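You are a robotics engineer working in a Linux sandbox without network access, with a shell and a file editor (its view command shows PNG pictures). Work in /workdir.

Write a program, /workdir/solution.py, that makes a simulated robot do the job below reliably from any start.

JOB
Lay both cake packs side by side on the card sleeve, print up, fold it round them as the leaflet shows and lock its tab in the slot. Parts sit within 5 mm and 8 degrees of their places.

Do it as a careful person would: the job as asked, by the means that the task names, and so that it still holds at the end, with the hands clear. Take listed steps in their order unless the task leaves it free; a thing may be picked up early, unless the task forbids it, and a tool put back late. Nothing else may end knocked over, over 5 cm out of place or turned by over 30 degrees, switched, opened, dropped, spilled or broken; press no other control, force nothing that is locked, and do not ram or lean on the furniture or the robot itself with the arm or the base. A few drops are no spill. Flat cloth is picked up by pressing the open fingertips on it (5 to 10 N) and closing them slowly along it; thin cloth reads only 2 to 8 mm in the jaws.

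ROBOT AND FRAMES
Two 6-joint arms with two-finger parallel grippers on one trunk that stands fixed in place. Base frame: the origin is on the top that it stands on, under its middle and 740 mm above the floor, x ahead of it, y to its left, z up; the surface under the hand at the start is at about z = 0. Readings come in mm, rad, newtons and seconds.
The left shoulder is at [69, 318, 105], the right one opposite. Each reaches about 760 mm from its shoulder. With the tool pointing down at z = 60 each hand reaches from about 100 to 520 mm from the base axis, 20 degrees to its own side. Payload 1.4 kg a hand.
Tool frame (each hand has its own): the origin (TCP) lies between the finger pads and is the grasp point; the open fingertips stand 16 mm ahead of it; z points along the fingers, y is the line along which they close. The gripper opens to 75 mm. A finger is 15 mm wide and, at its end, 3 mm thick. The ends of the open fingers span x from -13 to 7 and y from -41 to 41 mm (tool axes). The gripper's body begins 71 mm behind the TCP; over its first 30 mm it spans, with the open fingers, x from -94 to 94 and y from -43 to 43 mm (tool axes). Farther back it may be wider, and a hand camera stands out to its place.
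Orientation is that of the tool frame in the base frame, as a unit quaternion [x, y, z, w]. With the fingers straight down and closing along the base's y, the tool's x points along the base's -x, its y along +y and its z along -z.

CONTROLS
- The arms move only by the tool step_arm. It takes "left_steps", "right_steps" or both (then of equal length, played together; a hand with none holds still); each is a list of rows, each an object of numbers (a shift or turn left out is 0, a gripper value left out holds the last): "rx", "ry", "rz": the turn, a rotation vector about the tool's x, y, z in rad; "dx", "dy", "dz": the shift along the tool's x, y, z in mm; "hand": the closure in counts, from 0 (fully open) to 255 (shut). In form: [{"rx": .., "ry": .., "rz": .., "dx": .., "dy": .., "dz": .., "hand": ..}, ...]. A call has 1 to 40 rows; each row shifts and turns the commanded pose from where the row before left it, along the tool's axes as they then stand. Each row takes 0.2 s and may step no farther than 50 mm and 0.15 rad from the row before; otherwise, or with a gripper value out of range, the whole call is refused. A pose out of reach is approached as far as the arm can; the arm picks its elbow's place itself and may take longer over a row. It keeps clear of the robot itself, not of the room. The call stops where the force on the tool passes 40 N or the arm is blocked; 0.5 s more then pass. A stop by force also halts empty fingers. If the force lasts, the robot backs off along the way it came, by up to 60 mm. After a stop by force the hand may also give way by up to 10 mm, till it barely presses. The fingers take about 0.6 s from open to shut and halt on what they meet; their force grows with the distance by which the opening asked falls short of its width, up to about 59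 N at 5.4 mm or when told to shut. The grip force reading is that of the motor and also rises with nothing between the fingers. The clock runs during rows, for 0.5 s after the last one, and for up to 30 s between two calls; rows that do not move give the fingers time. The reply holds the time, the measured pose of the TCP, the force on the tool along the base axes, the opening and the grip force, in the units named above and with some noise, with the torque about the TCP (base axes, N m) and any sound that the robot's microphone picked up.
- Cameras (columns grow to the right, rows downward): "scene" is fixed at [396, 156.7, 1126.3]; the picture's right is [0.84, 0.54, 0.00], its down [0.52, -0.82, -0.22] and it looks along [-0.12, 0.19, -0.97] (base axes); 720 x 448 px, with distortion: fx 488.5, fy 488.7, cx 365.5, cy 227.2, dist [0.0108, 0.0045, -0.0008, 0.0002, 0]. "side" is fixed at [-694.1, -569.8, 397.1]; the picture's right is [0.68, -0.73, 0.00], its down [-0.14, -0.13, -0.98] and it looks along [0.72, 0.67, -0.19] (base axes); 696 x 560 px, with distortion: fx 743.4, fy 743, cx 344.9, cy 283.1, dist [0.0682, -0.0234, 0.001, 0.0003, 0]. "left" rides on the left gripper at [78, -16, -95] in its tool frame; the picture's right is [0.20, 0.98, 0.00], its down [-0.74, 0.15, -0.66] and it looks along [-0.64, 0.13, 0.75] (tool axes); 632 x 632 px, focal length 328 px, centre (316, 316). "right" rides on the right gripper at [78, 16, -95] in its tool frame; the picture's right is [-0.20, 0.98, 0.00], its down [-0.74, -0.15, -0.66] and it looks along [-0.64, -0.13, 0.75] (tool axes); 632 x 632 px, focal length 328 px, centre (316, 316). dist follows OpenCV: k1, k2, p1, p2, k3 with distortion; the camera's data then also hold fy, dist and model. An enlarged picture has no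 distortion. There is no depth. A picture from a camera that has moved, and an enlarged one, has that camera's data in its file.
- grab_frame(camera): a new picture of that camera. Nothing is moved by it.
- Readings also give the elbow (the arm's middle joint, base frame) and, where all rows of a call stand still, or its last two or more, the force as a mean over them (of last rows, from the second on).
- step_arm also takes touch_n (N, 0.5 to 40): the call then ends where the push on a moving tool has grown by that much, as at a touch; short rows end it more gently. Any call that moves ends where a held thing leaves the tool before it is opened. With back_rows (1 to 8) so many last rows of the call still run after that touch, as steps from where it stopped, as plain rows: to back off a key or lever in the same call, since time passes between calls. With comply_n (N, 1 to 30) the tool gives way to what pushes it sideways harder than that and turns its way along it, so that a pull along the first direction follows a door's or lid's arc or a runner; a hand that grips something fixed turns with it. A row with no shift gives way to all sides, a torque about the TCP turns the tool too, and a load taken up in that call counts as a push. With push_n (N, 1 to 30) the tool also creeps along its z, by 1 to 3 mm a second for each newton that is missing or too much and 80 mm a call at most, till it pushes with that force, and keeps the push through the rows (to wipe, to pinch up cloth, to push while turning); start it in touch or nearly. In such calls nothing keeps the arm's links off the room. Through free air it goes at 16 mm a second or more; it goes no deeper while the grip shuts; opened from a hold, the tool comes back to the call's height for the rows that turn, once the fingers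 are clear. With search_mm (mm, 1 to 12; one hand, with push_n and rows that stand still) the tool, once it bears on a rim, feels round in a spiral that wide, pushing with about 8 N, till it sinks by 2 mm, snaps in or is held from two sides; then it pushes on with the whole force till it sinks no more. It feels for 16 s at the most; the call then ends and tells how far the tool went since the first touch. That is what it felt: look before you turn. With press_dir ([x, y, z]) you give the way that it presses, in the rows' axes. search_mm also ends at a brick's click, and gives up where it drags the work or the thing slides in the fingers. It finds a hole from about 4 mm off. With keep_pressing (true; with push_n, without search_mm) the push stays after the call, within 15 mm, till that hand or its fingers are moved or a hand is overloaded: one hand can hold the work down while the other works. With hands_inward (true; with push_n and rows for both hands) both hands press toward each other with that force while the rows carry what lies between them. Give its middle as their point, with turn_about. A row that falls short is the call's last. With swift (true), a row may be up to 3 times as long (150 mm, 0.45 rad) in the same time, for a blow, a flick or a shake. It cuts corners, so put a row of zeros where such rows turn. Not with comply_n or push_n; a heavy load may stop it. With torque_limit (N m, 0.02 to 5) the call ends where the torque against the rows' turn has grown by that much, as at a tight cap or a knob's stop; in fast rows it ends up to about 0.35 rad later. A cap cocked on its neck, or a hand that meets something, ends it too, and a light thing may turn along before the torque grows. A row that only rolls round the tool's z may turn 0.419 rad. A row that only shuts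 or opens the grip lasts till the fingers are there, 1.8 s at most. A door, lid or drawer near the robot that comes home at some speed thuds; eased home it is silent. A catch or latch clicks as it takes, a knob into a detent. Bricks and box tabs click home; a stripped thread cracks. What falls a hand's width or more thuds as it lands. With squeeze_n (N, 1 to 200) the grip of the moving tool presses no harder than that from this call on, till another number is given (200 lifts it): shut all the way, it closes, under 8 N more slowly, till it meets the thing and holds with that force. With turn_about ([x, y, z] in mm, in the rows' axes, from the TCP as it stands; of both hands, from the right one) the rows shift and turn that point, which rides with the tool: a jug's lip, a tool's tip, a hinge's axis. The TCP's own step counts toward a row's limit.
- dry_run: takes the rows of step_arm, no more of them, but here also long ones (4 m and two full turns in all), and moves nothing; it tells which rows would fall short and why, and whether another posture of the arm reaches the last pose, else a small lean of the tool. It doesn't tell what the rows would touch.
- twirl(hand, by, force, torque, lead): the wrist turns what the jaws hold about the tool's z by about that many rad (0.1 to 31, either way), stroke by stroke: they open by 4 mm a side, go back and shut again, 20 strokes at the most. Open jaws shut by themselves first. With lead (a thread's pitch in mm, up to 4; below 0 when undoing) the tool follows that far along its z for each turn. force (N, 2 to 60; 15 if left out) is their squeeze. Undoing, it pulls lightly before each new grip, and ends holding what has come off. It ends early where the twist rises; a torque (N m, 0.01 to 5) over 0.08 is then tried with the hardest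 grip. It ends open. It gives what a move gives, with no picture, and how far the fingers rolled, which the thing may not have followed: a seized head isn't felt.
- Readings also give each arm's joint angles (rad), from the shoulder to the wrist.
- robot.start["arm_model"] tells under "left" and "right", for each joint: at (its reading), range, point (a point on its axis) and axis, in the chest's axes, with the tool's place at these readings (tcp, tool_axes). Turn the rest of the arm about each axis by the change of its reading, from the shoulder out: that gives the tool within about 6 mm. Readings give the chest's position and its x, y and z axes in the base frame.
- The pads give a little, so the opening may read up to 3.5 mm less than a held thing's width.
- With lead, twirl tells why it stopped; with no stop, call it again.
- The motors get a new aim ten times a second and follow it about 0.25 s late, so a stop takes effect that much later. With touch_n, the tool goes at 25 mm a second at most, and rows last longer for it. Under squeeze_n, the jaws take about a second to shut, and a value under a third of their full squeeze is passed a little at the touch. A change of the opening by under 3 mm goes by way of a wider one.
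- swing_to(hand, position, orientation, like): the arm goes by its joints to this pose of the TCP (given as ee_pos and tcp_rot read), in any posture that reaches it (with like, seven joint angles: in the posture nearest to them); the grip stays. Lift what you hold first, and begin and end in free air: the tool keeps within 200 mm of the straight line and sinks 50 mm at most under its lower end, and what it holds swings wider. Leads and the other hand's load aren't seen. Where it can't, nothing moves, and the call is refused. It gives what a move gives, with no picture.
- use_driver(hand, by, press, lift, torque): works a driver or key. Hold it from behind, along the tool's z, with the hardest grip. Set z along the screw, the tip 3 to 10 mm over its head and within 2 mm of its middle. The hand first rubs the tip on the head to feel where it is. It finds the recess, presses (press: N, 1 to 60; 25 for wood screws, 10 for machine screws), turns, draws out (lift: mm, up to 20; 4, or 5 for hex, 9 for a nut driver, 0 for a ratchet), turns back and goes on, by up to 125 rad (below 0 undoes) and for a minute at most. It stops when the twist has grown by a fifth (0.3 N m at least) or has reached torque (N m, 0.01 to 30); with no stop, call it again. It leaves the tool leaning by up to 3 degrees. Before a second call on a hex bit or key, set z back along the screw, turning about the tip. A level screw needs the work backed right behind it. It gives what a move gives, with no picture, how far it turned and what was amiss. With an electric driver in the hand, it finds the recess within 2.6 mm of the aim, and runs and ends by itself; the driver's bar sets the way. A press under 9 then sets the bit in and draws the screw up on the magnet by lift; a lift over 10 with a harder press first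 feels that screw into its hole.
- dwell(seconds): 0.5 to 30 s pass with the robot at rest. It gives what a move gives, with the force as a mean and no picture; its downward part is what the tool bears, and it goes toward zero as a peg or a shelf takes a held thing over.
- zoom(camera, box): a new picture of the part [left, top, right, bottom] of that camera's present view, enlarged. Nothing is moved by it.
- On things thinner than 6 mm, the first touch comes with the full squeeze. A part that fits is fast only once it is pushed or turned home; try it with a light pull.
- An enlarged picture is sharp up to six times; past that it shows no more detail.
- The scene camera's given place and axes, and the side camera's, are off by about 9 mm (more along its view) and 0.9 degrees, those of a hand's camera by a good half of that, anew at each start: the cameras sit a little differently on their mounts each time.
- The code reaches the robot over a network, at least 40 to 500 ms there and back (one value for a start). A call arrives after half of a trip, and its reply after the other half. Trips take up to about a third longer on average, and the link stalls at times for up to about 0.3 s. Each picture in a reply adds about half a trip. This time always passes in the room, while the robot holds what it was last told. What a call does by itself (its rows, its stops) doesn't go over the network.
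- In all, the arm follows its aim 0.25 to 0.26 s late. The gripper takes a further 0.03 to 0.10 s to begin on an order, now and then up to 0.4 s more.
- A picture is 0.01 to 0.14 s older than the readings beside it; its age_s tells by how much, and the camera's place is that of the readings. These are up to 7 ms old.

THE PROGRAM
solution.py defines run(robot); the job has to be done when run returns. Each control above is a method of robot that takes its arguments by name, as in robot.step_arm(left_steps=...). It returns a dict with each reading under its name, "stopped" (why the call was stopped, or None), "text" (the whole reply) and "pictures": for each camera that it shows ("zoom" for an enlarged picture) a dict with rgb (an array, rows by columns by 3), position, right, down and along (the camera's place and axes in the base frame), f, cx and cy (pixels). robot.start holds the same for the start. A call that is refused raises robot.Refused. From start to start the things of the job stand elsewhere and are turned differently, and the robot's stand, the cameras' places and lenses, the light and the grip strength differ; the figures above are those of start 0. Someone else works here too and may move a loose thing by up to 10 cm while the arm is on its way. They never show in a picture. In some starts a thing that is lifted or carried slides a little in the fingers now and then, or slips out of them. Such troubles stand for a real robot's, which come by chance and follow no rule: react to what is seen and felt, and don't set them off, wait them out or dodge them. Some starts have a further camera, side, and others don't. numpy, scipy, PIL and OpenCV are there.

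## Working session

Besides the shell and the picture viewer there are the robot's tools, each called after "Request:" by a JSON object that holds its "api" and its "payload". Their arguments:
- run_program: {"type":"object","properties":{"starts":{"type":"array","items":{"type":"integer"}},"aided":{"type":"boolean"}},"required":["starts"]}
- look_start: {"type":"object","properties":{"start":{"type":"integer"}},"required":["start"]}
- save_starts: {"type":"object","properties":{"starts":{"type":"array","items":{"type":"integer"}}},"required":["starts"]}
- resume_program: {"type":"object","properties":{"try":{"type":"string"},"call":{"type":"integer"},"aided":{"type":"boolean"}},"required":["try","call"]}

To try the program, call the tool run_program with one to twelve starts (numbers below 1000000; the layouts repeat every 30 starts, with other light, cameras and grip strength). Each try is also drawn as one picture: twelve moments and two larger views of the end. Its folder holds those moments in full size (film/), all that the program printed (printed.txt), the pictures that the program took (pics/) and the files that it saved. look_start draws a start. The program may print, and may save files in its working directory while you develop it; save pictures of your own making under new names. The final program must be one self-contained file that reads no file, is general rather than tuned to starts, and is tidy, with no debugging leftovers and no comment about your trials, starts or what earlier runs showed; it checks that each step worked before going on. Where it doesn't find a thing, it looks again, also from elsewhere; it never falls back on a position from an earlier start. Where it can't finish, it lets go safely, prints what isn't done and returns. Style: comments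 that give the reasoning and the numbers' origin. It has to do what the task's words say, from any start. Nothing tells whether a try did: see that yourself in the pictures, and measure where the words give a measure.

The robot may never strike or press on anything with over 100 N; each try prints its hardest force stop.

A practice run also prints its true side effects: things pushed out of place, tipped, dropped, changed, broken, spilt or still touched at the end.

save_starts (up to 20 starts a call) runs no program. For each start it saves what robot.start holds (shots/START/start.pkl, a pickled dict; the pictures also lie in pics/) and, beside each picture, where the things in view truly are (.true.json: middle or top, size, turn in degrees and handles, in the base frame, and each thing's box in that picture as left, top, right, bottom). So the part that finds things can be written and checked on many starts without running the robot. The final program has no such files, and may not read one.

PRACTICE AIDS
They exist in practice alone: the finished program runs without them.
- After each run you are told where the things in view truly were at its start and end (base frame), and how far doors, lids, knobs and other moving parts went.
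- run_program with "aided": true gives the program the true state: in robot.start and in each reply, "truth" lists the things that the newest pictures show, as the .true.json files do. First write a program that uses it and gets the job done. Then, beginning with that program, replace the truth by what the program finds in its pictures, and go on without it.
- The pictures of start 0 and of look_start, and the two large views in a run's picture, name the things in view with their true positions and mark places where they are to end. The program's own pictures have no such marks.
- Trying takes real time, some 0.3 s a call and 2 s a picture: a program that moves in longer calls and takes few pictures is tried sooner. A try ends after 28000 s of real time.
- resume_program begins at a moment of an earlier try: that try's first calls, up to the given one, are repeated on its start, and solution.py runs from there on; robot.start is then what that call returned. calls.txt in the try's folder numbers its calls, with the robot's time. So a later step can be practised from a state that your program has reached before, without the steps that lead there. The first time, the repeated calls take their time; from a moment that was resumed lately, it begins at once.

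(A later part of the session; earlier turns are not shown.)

```bash
cd /workdir; sed -n 1,75p runs/048_start61/log.txt | cut -c1-230; ls runs/048_start61; cat runs/048_start61/calls.txt | sed -n 1,60p | cut -c1-200
```

```text
room leaflet [279.8 204.1] -143.0 edges [709.4  82.3 530.6 613.7] offsets [0. 0. 0. 0. 0. 0.] shift [0. 0. 0.] true leaflet [284.2 189.7]
1 travel miss 2.8 lag [-2.9  4.7 -1.6 -4.3  5.3  1. ] head [-1  1 -1 -1  1 -1] err [-2.9  4.7 -1.6 -4.3  5.3  1. ]
room leaflet [279.8 204.1] -143.0 edges [709.4  90.3 530.6 613.7] offsets [0. 0. 0. 0. 0. 0.] shift [0. 0. 0.] true leaflet [284.2 189.7]
2 see scene [0] ok[0] no[] [379   0   0]/[384   0   0] 0.7s jump[-5.5  4.8 -0. ] B[ 211  273 -138] f[ 0  0 20] P(339.6,62.6,20/138) P(339.6,62.6,20/138)
        T[ 219  256 -138] f[0, -99, -99] P(-116.0,-137.8,20/63) P(-349.1,-94.8,20/119)
2 see scene [1] ok[1] no[] [ 0 95  0]/[ 0 95  0] 0.3s jump[-0.2  0.1 -0. ] B[ 211  273 -138] f[ 0  0 20] P(-347.6,-93.6,20/118) P(339.3,62.8,20/138)
        T[ 219  256 -138] f[0, -99, -99] P(-116.0,-137.8,20/63) P(-349.1,-94.8,20/119)
2 see scene [2] ok[2] no[] [ 0  0 77]/[ 0  0 84] 0.3s jump[ 3.2 -1.8  0. ] B[ 214  273 -138] f[ 0  0 20] P(-347.7,-93.7,20/118) P(-114.5,-135.8,20/63)
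        T[ 219  256 -138] f[0, -99, -99] P(-116.0,-137.8,20/63) P(-349.1,-94.8,20/119)
3 travel miss 1.7 lag [ 3.1 -3.   1.5  3.4 -4.2  4.9] head [ 1 -1  1  1 -1  1] err [ 2.  -4.2  2.5  1.8 -2.2  5.3]
4 see hand [0, 1, 2] ok[0, 1, 2] no[] [59 88 88]/[59 88 88] 0.7s jump[ -7.9 -11.5  -4.1] B[ 218  269 -138] f[ 0  0 20] P(-349.2,-93.7,20/119) P(-115.4,-136.6,20/63)
        T[ 219  256 -138] f[0, 0, 20] P(-116.0,-137.8,20/63) P(-349.1,-94.8,20/119)
5 travel miss 0.5 lag [ 7.1 -2.4  1.   2.5  2.2  4. ] head [ 1 -1  1  1 -1 -1] err [ 4.3  0.9 -0.4 -0.5  6.   3.5]
6 see hand [0, 1, 2] ok[0] no[] [138   0   0]/[142   0   0] 0.3s jump[-2.8 -1.5  0.5] B[ 217  268 -138] f[ 0  0 21] P(-349.3,-93.6,20/119) P(-115.4,-136.5,20/63)
        T[ 219  256 -138] f[0, 0, 20] P(-116.0,-137.8,20/63) P(-349.1,-94.8,20/119)
7 travel miss 0.6 lag [ 0.7  1.7  2.6 -2.8  8.3 -0.8] head [-1  1  1 -1  1 -1] err [ 3.5 -1.2  1.5  1.   3.7 -2.9]
8 see hand [0, 1, 2] ok[1, 2] no[] [  0 104  62]/[  0 104  77] 0.4s jump[3.  5.5 0.4] B[ 217  268 -138] f[ 0  0 21] P(-348.8,-93.5,20/119) P(-115.5,-136.4,20/63)
        T[ 219  256 -138] f[0, 0, 20] P(-116.0,-137.8,20/63) P(-349.1,-94.8,20/119)
9 travel miss 0.8 lag [ 8.8  1.8 -3.2  4.4 -0.2 10. ] head [ 1  1 -1  1 -1  1] err [ 4.1 -0.4 -1.8  1.5  0.9  5.9]
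10 see hand [0, 1, 2] ok[0] no[] [183   0   0]/[186   0   0] 0.4s jump[-2.7 -0.3  1.3] B[ 216  268 -138] f[ 0  0 22] P(-349.0,-93.3,20/119) P(-115.5,-136.2,20/63)
        T[ 219  256 -138] f[0, 0, 20] P(-116.0,-137.8,20/63) P(-349.1,-94.8,20/119)
room leaflet [279.1 201.6] -143.0 edges [701.4  90.3 530.6 613.7] offsets [ 0.6 -0.6  0.4  1.3  0.7 -2.5] shift [-1.5 14.1 -0.5] true leaflet [284.2 189.7]
10 > bring_sleeve [98s]
plan [215.9 267.7] -138.0 -> [447.2 551.9] 131.0 room [-22.7  21.6] cam 1.0 len 748 aside [(0, array([598.7, 337.7,  -0.7]))]
10 > pick_up [123s]
11 travel miss 2.2 lag [ -0.2   7.6 -12.5   1.7  -2.9   7.2] head [-1  1 -1 -1 -1  1] err [  0.9   3.8 -10.2   5.1  -2.1   0.4]
12 see hand [0, 1, 2] ok[1] no[] [  0 104   0]/[  0 104   0] 0.3s jump[ 1.3 -0.1 -2.6] B[ 217  267 -138] f[ 0  0 22] P(-349.1,-93.2,20/119) P(-115.5,-136.3,20/63)
        T[ 219  256 -138] f[0, 0, 20] P(-116.0,-137.8,20/63) P(-349.1,-94.8,20/119)
13 settle 1.4 -> 1.4 in 0
14 settle 1.9 -> 1.9 in 0
16 < pick_up B[-369.1 -103.4   42.8] A[-326.2  -79.5   43.5] w49.1 miss6.9 F[-0.4, -0.7, -1.3] T[ 219  256 -138] f[0, 0, 20] P(-116.0,-137.8,20/63) P(-347.7,-94.7,40/119 tilt1)
18 restate 4.8 -> 4.8
18 travel miss 4.8 lag [  3.   -3.2   2.4 -16.2   2.5   1.3] head [ 1  1 -1 -1  1  1] err [ -3.   -9.7   8.3 -14.3  -3.6  -5.6]
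19 see hand [0, 1, 2] ok[1] no[] [ 0 55  0]/[ 0 68  0] 0.4s jump[-0.1  0.1 -0. ] B[ 217  267 -138] f[ 0  0 22] P(-330.6,203.6,38/97) P(-115.5,-136.3,20/63)
        T[ 219  256 -138] f[0, 0, 20] P(-116.0,-137.8,20/63) P(-332.7,201.4,42/98 tilt1)
21 settle 6.4 -> 1.2 in 1
25 settle 1.7 -> 2.0 in 3
26 > release [193s]
28 < release B[-365.7  199.2   52.1] A[-304.   207.1   52.2] w62.2 miss3.2 F[0.1, 0.5, -0.8] T[ 219  256 -138] f[0, 0, 20] P(-116.0,-137.8,20/63) P(-336.3,201.9,20/98)
29 see hand [0, 1, 2] ok[1] no[] [ 0 99  0]/[ 0 99  0] 0.3s jump[-0.3  0.5  4.1] B[ 217  268 -138] f[ 0  0 22] P(-334.6,204.2,20/97) P(-115.5,-136.2,20/63)
        T[ 219  256 -138] f[0, 0, 20] P(-116.0,-137.8,20/63) P(-336.3,201.9,20/98)
plan [216.6 267.9] -138.0 -> [447.2 551.9] 131.0 room [-23.6  21.6] cam 1.0 len 748 aside []
29 > slide [201s]
30 travel miss 1.0 lag [ 1.2 -2.2  1.   7.   5.4  7.2] head [ 1 -1  1  1  1  1] err [-4.   0.4 -0.7  3.9  0.3  1.6]
31 see hand [0, 1, 2] ok[0, 2] no[] [78  0 41]/[78  0 41] 0.3s jump[-1.4  0.3  2.1] B[ 216  267 -139] f[ 0  0 22] P(-336.7,202.0,20/98) P(-115.0,-137.2,20/63)
        T[ 219  256 -138] f[0, 0, 20] P(-116.0,-137.8,20/63) P(-336.3,201.9,20/98)
31 > press [226s]
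32 settle 1.0 -> 1.0 in 0
34 < press sunk 0.4 B[  1.1 -31.    2.5] A[ 1.6 31.1  2.3] w62.1 miss1.3 F[0.8, 0.3, 9.2]
36 restate 0.0 -> 0.4
Setback: stopped in row 19 (left hand): the force on the tool passed its limit at 40 N (the readings are from after the stop); the commanded pose is now the measured one
36 > let_go [243s]
38 < let_go B[  7.4 -35.5  49.4] A[ 8.3 34.7 48.7] w70.2 miss1.9 F[0.1, -0.1, 0.5] T[ 261  290 -145] f[0, 0, 20] P(-44.4,-147.1,20/70) P(-304.5,163.2,20/105)
39 travel miss 1.0 lag [-0.9 -4.7 -3.1  4.7 -2.3 -8.2] head [ 1 -1 -1  1 -1 -1] err [-5.4 -2.3  0.5  0.4 -1.1 -9.3]
40 see hand [0, 1, 2] ok[0, 1, 2] no[] [157  73  36]/[161  73  36] 0.7s jump[-5.1 -4.   0.9] B[ 258  301 -145] f[ 0  0 22] P(-303.7,163.9,20/104) P(-45.1,-146.1,20/70)
        T[ 261  290 -145] f[0, 0, 20] P(-44.4,-147.1,20/70) P(-304.5,163.2,20/105)
40 > bring_sleeve [258s]
plan [257.9 300.6] -145.0 -> [447.2 551.9] 131.0 room [-42.5  21.6] cam 1.0 len 660 aside []
40 > slide [260s]
41 travel miss 2.6 lag [-0.1 -3.9  6.2 -1.4 -5.7 -4.3] head [-1 -1  1 -1 -1 -1] err [ 0.7 -0.9  4.7  3.2 -4.2 -3.2]
42 see hand [0, 1, 2] ok[0] no[] [134   0   0]/[134   0   0] 0.3s jump[-1.3 -0.2  0.5] B[ 257  300 -145] f[ 0  0 21] P(-303.5,163.9,20/105) P(-45.1,-146.0,20/70)
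        T[ 261  290 -145] f[0, 0, 20] P(-44.4,-147.1,20/70) P(-304.5,163.2,20/105)
42 > press [270s]
43 settle 1.3 -> 1.3 in 0
45 < press sunk 0.1 B[32.1 15.9  2.1] A[ 85.5 -15.2   2.1] w61.9 miss0.4 F[-1.0, 0.4, 7.8]
46 dbg stroke [-153.2   -1.4   -4.8] read [-154.1    0.4   -4.5] true [-133.3   -5.6   -2. ] N12 way17 B[32.  16.   1.9] A[ 85.6 -15.3   1.5] w62.1 miss2.4 F[-2.8, -2.2, 7.8] T[ 367  371 -147] f[0, 0, 20] P(93.8,-138.4,20/72) P(-1
48 travel miss 1.4 lag [-0.5 -3.9 -8.   8.1  2.1  8.7] head [-1 -1 -1  1  1  1] err [ 0.2 -0.7 -4.5  3.4 -3.   2.8]
49 see hand [0, 1, 2] ok[0, 1, 2] no[] [160  57  42]/[164  57  42] 0.5s jump[-22.7   2.3   0.3] B[ 363  381 -147] f[ 0  0 20] P(-175.1,165.0,20/106) P(91.6,-137.7,20/71)
        T[ 367  372 -147] f[0, 0, 20] P(94.3,-137.5,20/72) P(-176.4,163.5,20/107)
49 < slide B[ 21.  -27.8  62.3] A[ 92.9 -48.4  68.3] w75.0 miss1.4 FNone T[ 367  372 -147] f[0, 0, 20] P(94.3,-137.5,20/72) P(-176.4,163.5,20/107)
plan [363.3 381.1] -147.0 -> [447.2 551.9] 131.0 room [-40.8  21.6] cam 1.0 len 532 aside []
49 > slide [296s]
50 travel miss 1.2 lag [ 8.6 -5.4  8.4 -7.5  3.3 -1.1] head [ 1 -1  1 -1 -1 -1] err [ 5.  -2.1  6.  -4.   5.4  0.6]
51 see hand [0, 1, 2] ok[0, 2] no[] [119   0  23]/[122   0  24] 0.2s jump[-0.4 -0.8  0.5] B[ 363  381 -147] f[ 0  0 20] P(-175.5,165.3,20/106) P(91.8,-137.8,20/71)
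        T[ 367  372 -147] f[0, 0, 20] P(94.3,-137.5,20/72) P(-176.4,163.5,20/107)
calls.txt
ck010_bring_sleeve.pkl
ck040_bring_sleeve.pkl
ck102_lay_packs.pkl
ck164_snug_packs.pkl
ck175_lock.pkl
ck211_tuck_in.pkl
film
film.png
lag.pkl
log.txt
ov002.jpg
ov004.jpg
ov006.jpg
ov008.jpg
ov010.jpg
ov012.jpg
ov019.jpg
ov029.jpg
ov031.jpg
ov040.jpg
ov042.jpg
ov049.jpg
ov051.jpg
ov058.jpg
ov060.jpg
ov068.jpg
ov071.jpg
ov081.jpg
ov083.jpg
ov093.jpg
ov095.jpg
ov102.jpg
ov104.jpg
ov110.jpg
ov120.jpg
ov122.jpg
ov130.jpg
ov140.jpg
ov142.jpg
ov154.jpg
ov164.jpg
ov175.jpg
ov178.jpg
ov202.jpg
ov212.jpg
ov214.jpg
ov216.jpg
ov221.jpg
pics
printed.txt
see002.pkl
see004.pkl
see006.pkl
see008.pkl
see010.pkl
see012.pkl
see019.pkl
see029.pkl
see031.pkl
see040.pkl
see042.pkl
see049.pkl
see051.pkl
see058.pkl
see060.pkl
see068.pkl
see071.pkl
see081.pkl
see083.pkl
see093.pkl
see095.pkl
see102.pkl
see104.pkl
see110.pkl
see120.pkl
see122.pkl
see130.pkl
see140.pkl
see142.pkl
see154.pkl
see164.pkl
see175.pkl
see178.pkl
see202.pkl
see212.pkl
see214.pkl
see216.pkl
see221.pkl
solution.py
1 6.4 s step_arm
2 6.7 s grab_frame
3 15.9 s step_arm
4 16.2 s grab_frame
5 24.0 s step_arm
6 24.2 s grab_frame
7 30.0 s step_arm
8 30.3 s grab_frame
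9 36.4 s step_arm
10 36.7 s grab_frame
11 56.3 s step_arm
12 56.6 s grab_frame
13 58.1 s step_arm
14 59.7 s step_arm
15 62.5 s step_arm
16 64.1 s step_arm
17 69.8 s step_arm
18 70.8 s swing_to
19 71.1 s grab_frame
20 72.8 s step_arm
21 73.8 s step_arm
22 75.2 s step_arm
23 76.2 s step_arm
24 77.1 s step_arm
25 78.1 s step_arm
26 79.5 s step_arm
27 80.9 s step_arm
28 82.9 s step_arm
29 83.1 s grab_frame
30 95.0 s step_arm
31 95.3 s grab_frame
32 97.2 s step_arm
33 98.8 s step_arm
34 99.8 s step_arm
35 104.3 s step_arm
36 105.2 s swing_to
37 106.6 s step_arm
38 108.6 s step_arm
39 113.4 s step_arm
40 113.6 s grab_frame
41 121.5 s step_arm
42 121.8 s grab_frame
43 123.7 s step_arm
44 125.4 s step_arm
45 126.3 s step_arm
46 132.9 s step_arm
47 134.9 s step_arm
48 137.2 s step_arm
49 137.5 s grab_frame
50 142.4 s step_arm
51 142.7 s grab_frame
52 144.4 s step_arm
53 146.0 s step_arm
54 147.0 s step_arm
55 154.4 s step_arm
56 156.4 s step_arm
57 158.8 s step_arm
58 159.0 s grab_frame
59 165.3 s step_arm
60 165.6 s grab_frame
```

```bash
cd /workdir; cat src/e_motion.py src/f_cell.py
```

```text
# ---------------------------------------------------------------------------- moving the arm

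def pose_read(reply, name):
    T = shift(*reply[name + '_ee_pos'])
    T[:3, :3] = Rotation.from_quat(reply[name + '_tcp_rot']).as_matrix()
    return T


ARM_NAMES = {1: 'left', -1: 'right'}


class Arm:
    """Drives one arm so that its joints come to read what is asked for.

    Friction leaves each joint short of its command, and weight pulls it down. Both are
    learnt from the moves through free air and added to the commands.
    """

    def __init__(self, robot, side, weight_torques):
        self.robot, self.side, self.name = robot, side, ARM_NAMES[side]
        self.weight_torques = weight_torques
        self.clicked = False
        self.take(robot.start)
        self.aim = links(self.q, side)[-1]          # the commanded pose that rows start from
        self.goal, self.heading, self.trim = self.q, np.zeros(6), np.zeros(6)
        # The sums of a ridge regression for each joint, on heading, weight and a constant.
        self.squares, self.products = np.array([np.diag([0.2, 1.0, 0.5])] * 6), np.zeros((6, 3))

    def take(self, reply):
        self.q = joints_for(pose_read(reply, self.name), self.side)
        self.width, self.angles = reply[self.name + '_grip_width'], reply[self.name + '_joint angles']
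        self.clicked |= 'click' in reply['text']

    def causes(self):
        return np.stack([self.heading, self.weight_torques(self.goal), np.ones(6)], -1)

    def lead(self):
        """How far the command has to be ahead of the goal."""
        return (np.linalg.solve(self.squares, self.products[..., None])[..., 0] * self.causes()).sum(-1)

    def learn(self):
        causes, lag = self.causes(), joints_for(self.aim, self.side) - self.q
        if np.abs(lag).max() < 0.1:
            self.squares = self.squares + causes[:, :, None] * causes[:, None]
            self.products = self.products + causes * lag[:, None]

    def head_for(self, q, change, least, force=(0, 0, 0)):
        """The rows that take the command on to this goal."""
        self.heading = np.where(np.abs(change) > least, np.sign(change), self.heading)
        self.goal, rows = q, []
        command = links(q + self.lead() + self.trim + bearing(q, self.side, force), self.side)[-1]
        for T in straight(self.aim, command, 45, 0.14):
            step = vector_of(inv(self.aim) @ T).tolist()
            rows.append(dict(zip(('dx', 'dy', 'dz', 'rx', 'ry', 'rz'), step)))
            self.aim = T
        return rows

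    def restate(self):
        """Give the command anew, in full: a row that is cut short leaves it somewhere else."""
        with suppress(self.robot.Refused):
            self.take(self.robot.swing_to(
                hand=self.name, position=self.aim[:3, 3].tolist(), like=self.angles,
                orientation=Rotation.from_matrix(self.aim[:3, :3]).as_quat().tolist()))

    def send(self, rows, **options):
        for first in range(0, len(rows), 40):
            reply = self.robot.step_arm(**{self.name + '_steps': rows[first:first + 40]}, **options)
            self.take(reply)
            short = [line for line in reply['text'].splitlines() if 'out of reach' in line]
            if reply['stopped'] or short:
                self.goal, self.trim = self.q, np.zeros(6)
                self.aim = links(self.q + self.lead(), self.side)[-1]
                self.restate()
                raise Setback(reply['stopped'] or short[0])

    @staticmethod
    def closure(width):
        return int(np.clip(round(255 * (1 - width / OPEN)), 0, 255))

    def follow(self, path, width=None, force=(0, 0, 0), **options):
        """Go through these postures, one to a row, with this opening and pushing so hard."""
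        if not (slack(path) > -0.05).all():
            raise Setback('the hand cannot reach that far')
        rows = [row for q, push in zip(path, np.broadcast_to(force, (len(path), 3)))
                for row in self.head_for(q, q - self.goal, 4e-4, push)]
        if width is not None:
            rows[0]['hand'] = self.closure(width)
        self.send(rows, **options)

    def grip(self, width, squeeze=200):
        self.send([{'hand': self.closure(width)}, {}], squeeze_n=squeeze)

    def miss(self):
        """How far (mm) the fingertips are from their goal."""
        tips = placed(links(np.array([self.q, self.goal]), self.side)[-1], FINGERTIPS)
        return norm(tips[0] - tips[1], axis=-1).max()

    def settle(self, within=1.2):
        """Trim the command till the hand is there. Only for a hand that touches nothing."""
        for _ in range(3):
            if self.miss() < within:
                break
            if self.miss() > 25:
                raise Setback('the hand is held back')
            error = self.goal - self.q
            self.trim = self.trim + 0.9 * error
            self.send(self.head_for(self.goal, error, 3e-3))


# ---------------------------------------------------------------------- looking and moving

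SLEEVE, PACKS = 0, (1, 2)
NAMES = 'the sleeve', 'a pack', 'a pack'


class Cell:
    """The robot with what it knows: how it looks at things and gets from place to place."""

    def __init__(self, robot):
        self.robot = robot
        scene = self.scene_picture(robot.start['pictures']['scene'])
        self.leaflet, share = find_leaflet(scene, scene.given)
        if share < 0.3:
            raise Setback('the leaflet is not to be seen')
        # The arm on whose side most of the green and yellow lies does the job.
        cells = on_table(grid(np.arange(-400, 700, 6), np.arange(-800, 800, 6)))
        coloured = scene.mask.any(0) & ~leaflet_blot(scene, scene.given, self.leaflet)
        cells = cells[scene.at(coloured, scene.pixels(scene.given, cells))]
        if not len(cells):
            raise Setback('nothing lies on the table')
        self.standing = np.median(cells[:, :2], 0)
        side = 1 if self.standing[Y] > 0 else -1
        self.idle = joints_for(pose_read(robot.start, ARM_NAMES[-side]), -side)
        azimuth = np.arctan2(*(self.standing - arm_base(side))[::-1])
        self.belief = Belief(side, np.array([-side * azimuth, 0.5, 1.7, 0.8, np.pi / 2, 0]))
        self.arm = Arm(robot, side, self.belief.weight_torques)
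        self.lens = Picture(robot.start['pictures'][self.arm.name])
        self.mount = inv(pose_read(robot.start, self.arm.name)) @ self.lens.given
        self.scenes, self.lost, self.margin = [scene], {SLEEVE, *PACKS}, 40
        self.guesses = []       # the hinge angles that the card may have, till it is seen again
        self.measure_room()

    @staticmethod
    def scene_picture(data):
        picture = Picture(data)
        picture.mount, picture.joints = None, None
        return picture.sort_colours(picture.given, on_table(grid(range(-200, 300, 12), range(-300, 300, 12))))

    def measure_room(self):
        """Find leaflet and table anew, with the scene camera's pose as it is now known."""
        camera = self.belief.camera(self.scenes[0])
        self.leaflet = max((find_leaflet(picture, camera, self.leaflet) for picture in self.scenes[:3]),
                           key=lambda found: found[1])[0]
        table = Table(self.scenes[:3], camera, self.leaflet, [self.standing])
        self.room = Room(self.belief, self.leaflet, table, self.idle)

    # ---- moving

    def tool(self):
        return self.belief.tool(self.arm.q)

    def boxes(self, things):
        boxes = zip(self.belief.boxes(self.arm.q), BOX_HALF, BOX_THING)
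        return [(T, half) for T, half, thing in boxes if thing in things]

    def obstacles(self):
        maybe = [box for folds in self.guesses
                 for box in zip(self.belief.things()[SLEEVE] @ panel_frames(folds)[2:], BOX_HALF[2:])]
        # A lost pack may stand anywhere on the table.
        table = shift(z=PACK[Z] * bool(self.lost & set(PACKS))) @ TABLE_BOX[0], TABLE_BOX[1]
        return [table] + maybe + self.boxes({SLEEVE, *PACKS} - self.lost - {self.belief.held})

    def load(self):
        return self.belief.things()[self.belief.held] if self.belief.held else None

    def travel(self, q, width=None):
        """Go round all obstacles to this posture, and take up this opening on the way."""
        arm = self.arm
        path = self.room.route(arm.goal, q, self.margin, arm.width if width is None else width,
                               self.obstacles(), self.load())
        self.belief.leave(norm(q - arm.goal))
        arm.trim = np.zeros(6)
        arm.follow(path, width)
        if arm.miss() > 3.5:
            arm.restate()
        arm.learn()
        if arm.miss() > 25:
            raise Setback('the hand did not get there')

    def travel_to(self, tool, width=None):
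        q = self.belief.readings_for(tool)
        if not slack(q) > 0:
            raise Setback('the hand cannot reach that far')
        self.travel(q, width)

    def glide(self, tools, width=None, **options):
        start = self.arm.goal
        self.arm.follow(self.belief.readings_for(np.asarray(tools)), width, **options)
        self.belief.leave(norm(self.arm.goal - start))

    def go(self, tool, step=12.0, width=None, **options):
        """Go straight to this pose."""
        self.glide(straight(self.belief.tool(self.arm.goal), tool, step, 0.008 * step), width, **options)

    def rise(self, mm, step=12.0, width=None):
        self.go(shift(z=mm) @ self.belief.tool(self.arm.goal), step, width)

    def press(self, tool, newtons):
        """Bear down on what lies at about this pose. Returns the pose at which the hand rests."""
        self.go(shift(z=5) @ tool)
        self.arm.settle(1.5)
        self.glide(shift(z=[2, 0, 0, 0]) @ tool, force=np.outer([0, 0, 0.5, 1], DOWN * newtons))
        # Asking for the pose that it has come to relaxes the wrist, so both fingers bear alike.
        self.glide([self.tool()], force=DOWN * newtons)
        return self.tool()

    # ---- looking

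    def hand_picture(self):
        reply = self.robot.grab_frame(camera=self.arm.name)
        self.arm.clicked |= 'click' in reply['text']
        picture = Picture(reply['pictures'][self.arm.name])
        picture.mount = self.mount
        picture.joints = joints_for(picture.given @ inv(self.mount), self.arm.side)
        camera = self.belief.camera(picture)
        cells = camera[:2, 3] + grid(range(-400, 400, 12), range(-400, 400, 12))
        picture.sort_colours(camera, on_table(cells[self.room.table.inside(cells).min(-1) > 20]))
        mount = self.mount @ pose(self.belief.x[Belief.AT['mount']])
        picture.blind = (leaflet_blot(picture, camera, self.leaflet)
                         | gripper_blot(picture, mount, self.arm.width))
        return picture

    def glance(self, things=(SLEEVE, *PACKS)):
        """Look from where the hand is. Returns the things that showed well."""
        picture = self.hand_picture()
        if self.arm.width > OPEN - 1:
            self.belief.see_fingertips(picture)
        things = [thing for thing in things if thing not in self.lost]
        if self.guesses:
            self.belief.choose_folds(picture, things, self.guesses)
        shown, self.doubted = self.belief.see(picture, things)
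        if SLEEVE in shown:
            self.guesses = []
        return shown

    def viewpoint(self, points, unlike=()):
        """A nearby posture from which the hand's camera sees these points, other than `unlike`."""
        room, lens, middle = self.room, self.lens, points.mean(0)
        lens.light = lens.rgb[..., 0]
        hidden = gripper_blot(lens, self.mount, OPEN)
        boxes = self.obstacles()

        def score(q):
            camera = room.frames(q)[-1] @ self.mount
            uv = lens.pixels(camera, points)
            ray = camera[:, :3, 3] - middle
            distance = norm(ray, axis=-1)
            sight = middle + ray[:, None] * np.array([[0.25], [0.5], [0.75]])
            merit = (16 * (lens.shows(uv, 25) & ~lens.at(hidden, uv)).mean(-1)
                     + 2 * (ray * -camera[:, :3, Z]).sum(-1) / distance
                     + 5 * np.minimum(ray[:, Z] / distance, 0.75) - distance / 120
                     - 5 * (leaflet_distance(sight, self.leaflet).min(-1) < 30)
                     - 0.7 * norm(q - self.arm.goal, axis=-1)
                     - np.maximum(max(self.margin + 5, 28) - room.clearance(q, OPEN, boxes), 0) / 3)
            for before in unlike:
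                merit += 2.5 * np.minimum(norm((q - before)[:, 3:], axis=-1), 1.2)
            return merit
        return search(score, self.arm.goal, 0.5, 60, 80)[0]

    def outline(self, things):
        return np.concatenate([placed(T, CORNERS * half) for T, half in self.boxes(things)])

    def look(self, things):
        """Measure these things with the hand's camera; those that don't show are searched for."""
        tried, wanted = [], set(things)
        for _ in range(5):
            self.find()
            self.travel(self.viewpoint(self.outline(wanted), tried), OPEN)
            tried.append(self.arm.goal)
            wanted -= self.glance()
            if not wanted:
                return
            if len(tried) > 1:
                self.lost |= wanted & self.doubted
        raise Setback(f'{NAMES[min(wanted)]} cannot be made out')

    def step_aside(self, points):
        """Lift the arm out of the scene camera's view of these points."""
        scene, boxes = self.scenes[0], self.obstacles()
        spots = scene.pixels(scene.given, points)

        def score(q):
            P = self.room.balls(q, OPEN)[0]
            apart = norm(scene.pixels(scene.given, P[:, :15, None]) - spots, axis=-1).min(1)
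            return (np.minimum(apart, 70).mean(-1) / 8 - 0.5 * norm(q - self.arm.goal, axis=-1)
                    - np.maximum(130 - P[..., Z].min(-1), 0) / 10
                    - np.maximum(self.margin + 25 - self.room.clearance(q, OPEN, boxes), 0) / 2)
        self.travel(search(score, self.arm.goal, 0.6, 30, 64)[0], OPEN)

    def pick_out(self, picture, camera):
        """Search a picture for the lost things. Returns hints at those still lost."""
        ignored = softened(leaflet_blot(picture, camera, self.leaflet)) > 0.05
        hints = []
        for thing in sorted(self.lost):
            if thing == SLEEVE and self.guesses:
                continue
            if thing == SLEEVE:
                middle, share = find_oblong(picture, camera, GREEN, [np.ptp(SLEEVE_ENDS), CARD_WIDTH, CARD], ignored)
                ends = spot_of(flat(middle) @ turn(Z, np.array([0, np.pi])) @ shift(-SLEEVE_MIDDLE))
                slots = [slot_showing(picture, camera, end) for end in ends]
                spot, found = ends[np.argmax(slots)], share > 0.6 and abs(slots[0] - slots[1]) > 0.05
            else:
                for other in set(PACKS) - self.lost:
                    ignored = ignored | (softened(picture.blot(camera, self.outline([other]))) > 0.1)
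                spot, share = find_oblong(picture, camera, YELLOW, PACK, ignored)
                found = share > 0.55
            if found:
                self.lost.remove(thing)
                self.belief.put(thing, flat(spot), [25, 25, 0, 0, 0, 0.12])
                self.belief.see(picture, [thing])
            elif share > 0.1:
                hints.append(spot)
        if self.lost == {SLEEVE} and self.guesses:
            # A creased sleeve is no plain oblong, but it lies under the packs.
            first, second = self.belief.spots()[1:]
            under = flat(np.r_[(first + second)[:2] / 2, first[2]]) @ turn(Z, rad([-90, 90]))
            ways = under @ shift(-PACK_PLACES.mean())
            tails = picture.pixels(camera, placed(ways, grid([75, 100, 125], [-20, 20], [20, 70])))
            self.belief.put(SLEEVE, ways[picture.at(picture.mask[GREEN], tails).mean(-1).argmax()],
                            [6, 6, 0, 0, 0, 0.06])
            self.lost.clear()
        return hints

    def find(self):
        """Find the lost things: with the scene camera and the arm aside, or with the hand's."""
        hiding, tried, hints = [], [], []
        unseen = on_table(self.room.base + grid(range(-540, 600, 60), range(-540, 600, 60)))
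        unseen = unseen[(self.room.table.inside(unseen).min(-1) > 0)
                        & (leaflet_distance(unseen, self.leaflet) > 30)]
        for attempt in range(10):
            if not self.lost:
                return
            if attempt in (0, 2, 6) or not len(unseen):
                hiding.append(self.room.balls(self.arm.q, OPEN)[0][:15])
                self.step_aside(np.concatenate(hiding + [on_table(np.tile(self.standing, (15, 1)))]))
                picture = self.scene_picture(self.robot.grab_frame(camera='scene')['pictures']['scene'])
                picture.joints = self.arm.q
                picture.blind = leaflet_blot(picture, self.belief.camera(picture), self.leaflet)
                self.scenes.append(picture)
                if len(self.scenes) == 2:
                    self.measure_room()
            else:
                # Glare can wash a pack out altogether, so the table is also searched without a hint.
                spot = unseen[norm(unseen[:, :2] - self.standing, axis=-1).argmin()]
                spot = hints[0] if hints and attempt % 2 else spot
                round_it = placed(flat(spot), on_table(grid([-150, 50, 250], [-80, 80])))
                self.travel(self.viewpoint(round_it, tried), OPEN)
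                tried.append(self.arm.goal)
                picture = self.hand_picture()
                uv = picture.pixels(self.belief.camera(picture), unseen)
                shown = picture.shows(uv, 60) & ~picture.at(picture.blind, uv)
                unseen = unseen[~shown & (norm(unseen[:, :2] - spot[:2], axis=-1) > 90)]
            hints = self.pick_out(picture, self.belief.camera(picture)) or hints
        if self.lost:
            raise Setback(f'{NAMES[min(self.lost)]} is not to be found')

    def survey(self):
        """Find everything, and calibrate the arm on views with the wrist in different postures."""
        self.find()
        tried = []
        for things in ((SLEEVE, *PACKS), (SLEEVE,), PACKS, (SLEEVE,)):
            self.travel(self.viewpoint(self.outline(things), tried), OPEN)
            tried.append(self.arm.goal)
            self.glance()
        self.belief.pin_world()
        self.measure_room()
        self.margin = 14
```

```bash
cd /workdir; ls runs/048_start61/film; cat runs/048_start61/printed.txt | head; cat dev/mont.py | head -30; cat dev/hook.py
```

```text
00_0s.png
01_16s.png
02_56s.png
03_75s.png
04_113s.png
05_142s.png
06_194s.png
07_233s.png
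08_295s.png
09_346s.png
10_427s.png
11_477s.png
Setback: stopped in row 19 (left hand): the force on the tool passed its limit at 40 N (the readings are from after the
Both packs are in the sleeve, and its tab is locked.
END 222 calls 864s T[446 528 131] f[85, 95, 85] P(33.8,3.8,22/90) P(-16.6,3.8,22/90) | B[446 537 131] f[84 96 85] P(-14.4,3.2,22/90) P(33.7,2.2,22/90)
import sys, cv2, numpy as np, os
def mont(files,out,cols=3,w=640,h=None):
    ims=[]
    for f in files:
        im=cv2.imread(f); hh=h or int(w*im.shape[0]/im.shape[1])
        s=w/im.shape[1]; im=cv2.resize(im,None,fx=s,fy=s,interpolation=cv2.INTER_AREA if s<1 else cv2.INTER_CUBIC)
        cv2.putText(im,os.path.basename(f)[:-4],(5,18),0,0.55,(0,0,255),2)
        ims.append(im)
    rows=[]
    for i in range(0,len(ims),cols):
        r=ims[i:i+cols]; H=max(x.shape[0] for x in r)
        r=[cv2.copyMakeBorder(x,0,H-x.shape[0],0,w-x.shape[1],0) for x in r]
        while len(r)<cols: r.append(np.zeros_like(r[0]))
        rows.append(np.hstack(r))
    cv2.imwrite(out,np.vstack(rows))
if __name__=='__main__':
    mont(sys.argv[4:],sys.argv[1],int(sys.argv[2]),int(sys.argv[3]))


# ======================= dev hooks
import pickle, time as _time, traceback
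np.set_printoptions(precision=1, suppress=True, linewidth=220)
TRUTH = {}
_print = print; _log = open('log.txt', 'w'); _T0 = _time.time()
def print(*a, **k):
    _print(*a, file=_log, flush=True)
    if a and isinstance(a[0], str) and a[0].startswith(('Setback', 'Not done', 'Giving', 'Both', 'Trace', 'END')): _print(*[str(x)[:110] if a[0][0] == 'S' else x for x in a])
LOG = []; FORCES = []; RESUME = None
class Spy:
    def __init__(s, robot):
        s._r = robot; s.start = robot.start; s.Refused = robot.Refused; s.n = 0; s.note(robot.start)
    def note(s, r):
        s.last = r
        for t in r.get('truth') or []:
            if t['name'] != 'cake pack': TRUTH[t['name']] = t
        P = [t for t in r.get('truth') or [] if t['name'] == 'cake pack']
        if r.get('truth'): TRUTH['packs'] = P
        return r
    def __getattr__(s, k):
        def call(**kw):
            s.n += 1
            r = s.note(getattr(s._r, k)(**kw))
            if k == 'step_arm' and CELL:
                a = CELL[0].arm; FORCES.append((s.n, a.side, joints_for(pose_read(r, a.name), a.side), joints_for(a.aim, a.side), r[a.name + '_contact_force'], r[a.name + '_torque']))
            for l in r['text'].split('\n'):
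                if l.startswith('heard'): print('   ', s.n, l)
            return r
        return call
def _sp(t): return np.r_[t['centre'][:2], rad(t['yaw'])]
def truth_line(B=None):
    if 'card sleeve' not in TRUTH: return ''
    S = flat(_sp(TRUTH['card sleeve'])); o = f"T{np.r_[S[:2,3], TRUTH['card sleeve']['yaw']].round().astype(int)}"
    if TRUTH['card sleeve']['tilt']: o += f" tilt{TRUTH['card sleeve']['tilt']}"
    o += ' f' + str([round(TRUTH.get('card sleeve ' + k, {}).get('now', -99)) for k in ('side wall', 'top panel', 'tab wall')])
    for t in TRUTH.get('packs', []):
        e = spot_of(inv(S) @ flat(_sp(t))); o += f" P({e[0]:.1f},{e[1]:.1f},{t['centre'][2]:.0f}/{np.degrees(e[2])%180:.0f}" + (f" tilt{t['tilt']}" if t['tilt'] else '') + ')'
    return o
def belief_line(c):
    B = c.belief; th = B.things()
    if B.held: th[B.held] = c.tool() @ th[B.held]
    s = spot_of(th[0]); o = f"B{np.r_[s[:2], np.degrees(s[2])].round().astype(int)} f{np.degrees(B.folds()).round().astype(int)}"
    for T in th[1:]:
        e = spot_of(inv(th[0]) @ T); o += f" P({e[0]:.1f},{e[1]:.1f},{T[2,3]+20:.0f}/{np.degrees(e[2])%180:.0f})"
    return o
def overlay(B, p):
    im = p.rgb[..., ::-1].astype('B').copy(); im[p.blind, 2] = 120
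    try:
        o = Outline(p, B.camera(p), B.boxes(p.joints), (0, 1, 2), p.blind); uv = B.predict(p, o, B.x); out, h = o.measure(p, uv, 3)
        for a, b, c in zip(uv, out, h): cv2.circle(im, tuple(np.int32(a + .5)), 1, (255, 0, 0) if c and not abs(b) < 2.4 else (0, 255, 0) if abs(b) < 2.4 else (0, 0, 255), -1)
    except Exception as e: print('overlay', e)
    return im
CELL = []
_see = Belief.see; _fit = Belief.fit; _depth = [0]
def fit(B, p, things):
    r = _fit(B, p, things); B._last = r[2], r[3]; return r
def see(B, p, things=(0, 1, 2)):
    if _depth[0]: return _see(B, p, things)
    c = CELL[0]; t0 = _time.process_time(); before = B.tool(c.arm.q); rel0 = inv(before) @ B.things()[0]
    state = pickle.dumps(B.__dict__)
    _depth[0] = 1
    try: r = _see(B, p, things)
    finally: _depth[0] = 0
    n = c.robot.n; jump = (inv(B.things()[0]) @ B.tool(c.arm.q) - inv(rel0))[:3, 3]
    print(f"{n} see {'scene' if p.mount is None else 'hand'} {list(things)} ok{sorted(r[0])} no{sorted(r[1])} {B._last[0]}/{B._last[1]} {_time.process_time()-t0:.1f}s jump{jump} {belief_line(c)}\n        {truth_line()}")
    cv2.imwrite(f'ov{n:03d}.jpg', overlay(B, p))
    pickle.dump(dict(B=pickle.loads(state), things=things, p={k: (v.astype('B') if k == 'rgb' else v) for k, v in p.__dict__.items() if k in ('rgb', 'given', 'focal', 'centre', 'distortion', 'size', 'mount', 'joints')}, blind=np.packbits(p.blind), truth=dict(TRUTH)), open(f'see{n:03d}.pkl', 'wb'))
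    return r
Belief.see = see; Belief.fit = fit
_learn = Arm.learn
def learn(a):
    LOG.append((a.goal.copy(), a.heading.copy(), joints_for(a.aim, a.side) - a.q, a.weight_torques(a.goal)))
    print(a.robot.n, 'travel miss %.1f' % a.miss(), 'lag', (joints_for(a.aim, a.side) - a.q) * 1e3, 'head', a.heading.astype(int), 'err', (a.goal - a.q) * 1e3)
    _learn(a)
Arm.learn = learn
_mr = Cell.measure_room
def mr(c):
    CELL[:] = [c]; _mr(c)
    print('room leaflet', c.leaflet[:2], np.degrees(c.leaflet[2]).round(), 'edges', c.room.table.inside(c.room.base), 'offsets', np.degrees(c.belief.x[:6]), 'shift', c.belief.x[Belief.AT['shift']], 'true leaflet', spot_of(flat(_sp(TRUTH['twin pack leaflet'])) @ shift(0, -96))[:2] if 'twin pack leaflet' in TRUTH else '')
Cell.measure_room = mr

def tips_line(c):
    P = placed(inv(c.sleeve()) @ c.tool(), [[0, s * c.arm.width / 2, TIP] for s in (-1, 1)]); P = P[np.argsort(P[:, 0] + .3 * P[:, 2])]
    return f"B{P[0]} A{P[1]} w{c.arm.width} miss{c.arm.miss():.1f} F{c.robot.last.get(c.arm.name + '_contact_force')}"
def true_tab():
    try: return (panel_frames(rad([TRUTH['card sleeve ' + k]['now'] for k in ('side wall', 'top panel', 'tab wall')]))[3] @ shift(23.5))[[0, 2], 3]
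    except KeyError: return ''
def debug(c, tag):
    if tag[0] in ('astride', 'pinched', 'creased') and tag[1] != 62 and TRUTH: c.robot.grab_frame(camera=c.arm.name)
    if tag[0] == 'stroke': tag = f"stroke {tag[1] * [1, 1, 57.3]} read {tag[2] * [1, 1, 57.3]} true {spot_of(inv(BEFORE[0]) @ flat(_sp(TRUTH['card sleeve']))) * [1, 1, 57.3] if BEFORE else ''} N{tag[3]} way{tag[4]}"
    elif tag[0] in ('tab', 'missed'): tag = f'{tag[0]} {np.array(tag[1:])} true {true_tab()}'
    print(c.robot.n, 'dbg', tag, tips_line(c), truth_line())
BEFORE = []
_press = Cell.press
def press(c, *a):
    r = _press(c, *a); BEFORE[:] = [flat(_sp(TRUTH['card sleeve']))] if 'card sleeve' in TRUTH else []; return r
Cell.press = press
Job.debug = debug
class Pk(pickle.Pickler):
    def persistent_id(s, o):
        if isinstance(o, Spy): return 'robot'
        if isinstance(o, type) and globals().get(o.__name__) is o and o.__name__ in 'Job Cell Arm Belief Room Table Slides Picture'.split(): return o.__name__
    def reducer_override(s, o):
        if isinstance(o, (Job, Arm, Belief, Room, Table, Slides, Picture)):
            d = dict(o.__dict__)
            if isinstance(o, Job): d['scenes'] = d['scenes'][:2]
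            return copyreg._reconstructor, (type(o), object, None), d
        return NotImplemented
import copyreg, gzip
def checkpoint(c, name):
    with gzip.open(f'ck{c.robot.n:03d}_{name}.pkl', 'wb', compresslevel=1) as f: Pk(f).dump(c)
def restore(fn, robot):
    u = pickle.Unpickler(gzip.open(fn)); u.persistent_load = lambda k: robot if k == 'robot' else globals()[k]
    return u.load()
def traced(cls, name, show=lambda c, a, r: ''):
    f = getattr(cls, name)
    def g(c, *a, **k):
        if name in ('bring_sleeve', 'lay_packs', 'snug_packs', 'lock', 'tuck_in'): checkpoint(c, name)
        print(f"{c.robot.n} > {name} [{_time.time()-_T0:.0f}s]"); r = f(c, *a, **k); print(c.robot.n, '<', name, show(c, a, r)); return r
    setattr(cls, name, g)
for _n in 'bring_sleeve slide drag_out pick_up release lay_packs snug_packs crease lock tuck_in let_go find see_folds'.split():
    if _n != 'find': traced(Job, _n, lambda c, a, r: tips_line(c) + ' ' + truth_line())
traced(Cell, 'press', lambda c, a, r: f'sunk {r[2,3]-a[0][2,3]:.1f} ' + tips_line(c))
_restate = Arm.restate
def restate(a):
    m = a.miss(); _restate(a); print(a.robot.n, f'restate {m:.1f} -> {a.miss():.1f}')
Arm.restate = restate
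_settle = Arm.settle
def settle(a, within=1.2):
    m = a.miss(); n = a.robot.n; _settle(a, within); print(a.robot.n, f'settle {m:.1f} -> {a.miss():.1f} in {a.robot.n-n}')
Arm.settle = settle
_plan = Slides.plan
def plan(S, sleeve, packs):
    path, aside = _plan(S, sleeve, packs); f, cam = S.room.folding_room(path[[0, -1]])
    print('plan', path[0, :2], np.degrees(path[0, 2]).round(), '->', path[-1, :2], np.degrees(path[-1, 2]).round(), 'room', f, 'cam', cam[1], 'len %.0f' % S.apart(path[1:], path[:-1]).sum(), 'aside', aside)
    return path, aside
Slides.plan = plan
_run = run
def run(robot):
    robot = Spy(robot)
    try:
        if RESUME:
            job = restore(RESUME[0], robot); robot.n = int(RESUME[0].split('/ck')[1][:3]); CELL[:] = [job]
            RESUME[1](job)
        else: _run(robot)
    except Exception: print(traceback.format_exc())
    print('END', robot.n, 'calls', f'{_time.time()-_T0:.0f}s', truth_line(), '|', belief_line(CELL[0]))
    pickle.dump((LOG, FORCES), open('lag.pkl', 'wb'))
```

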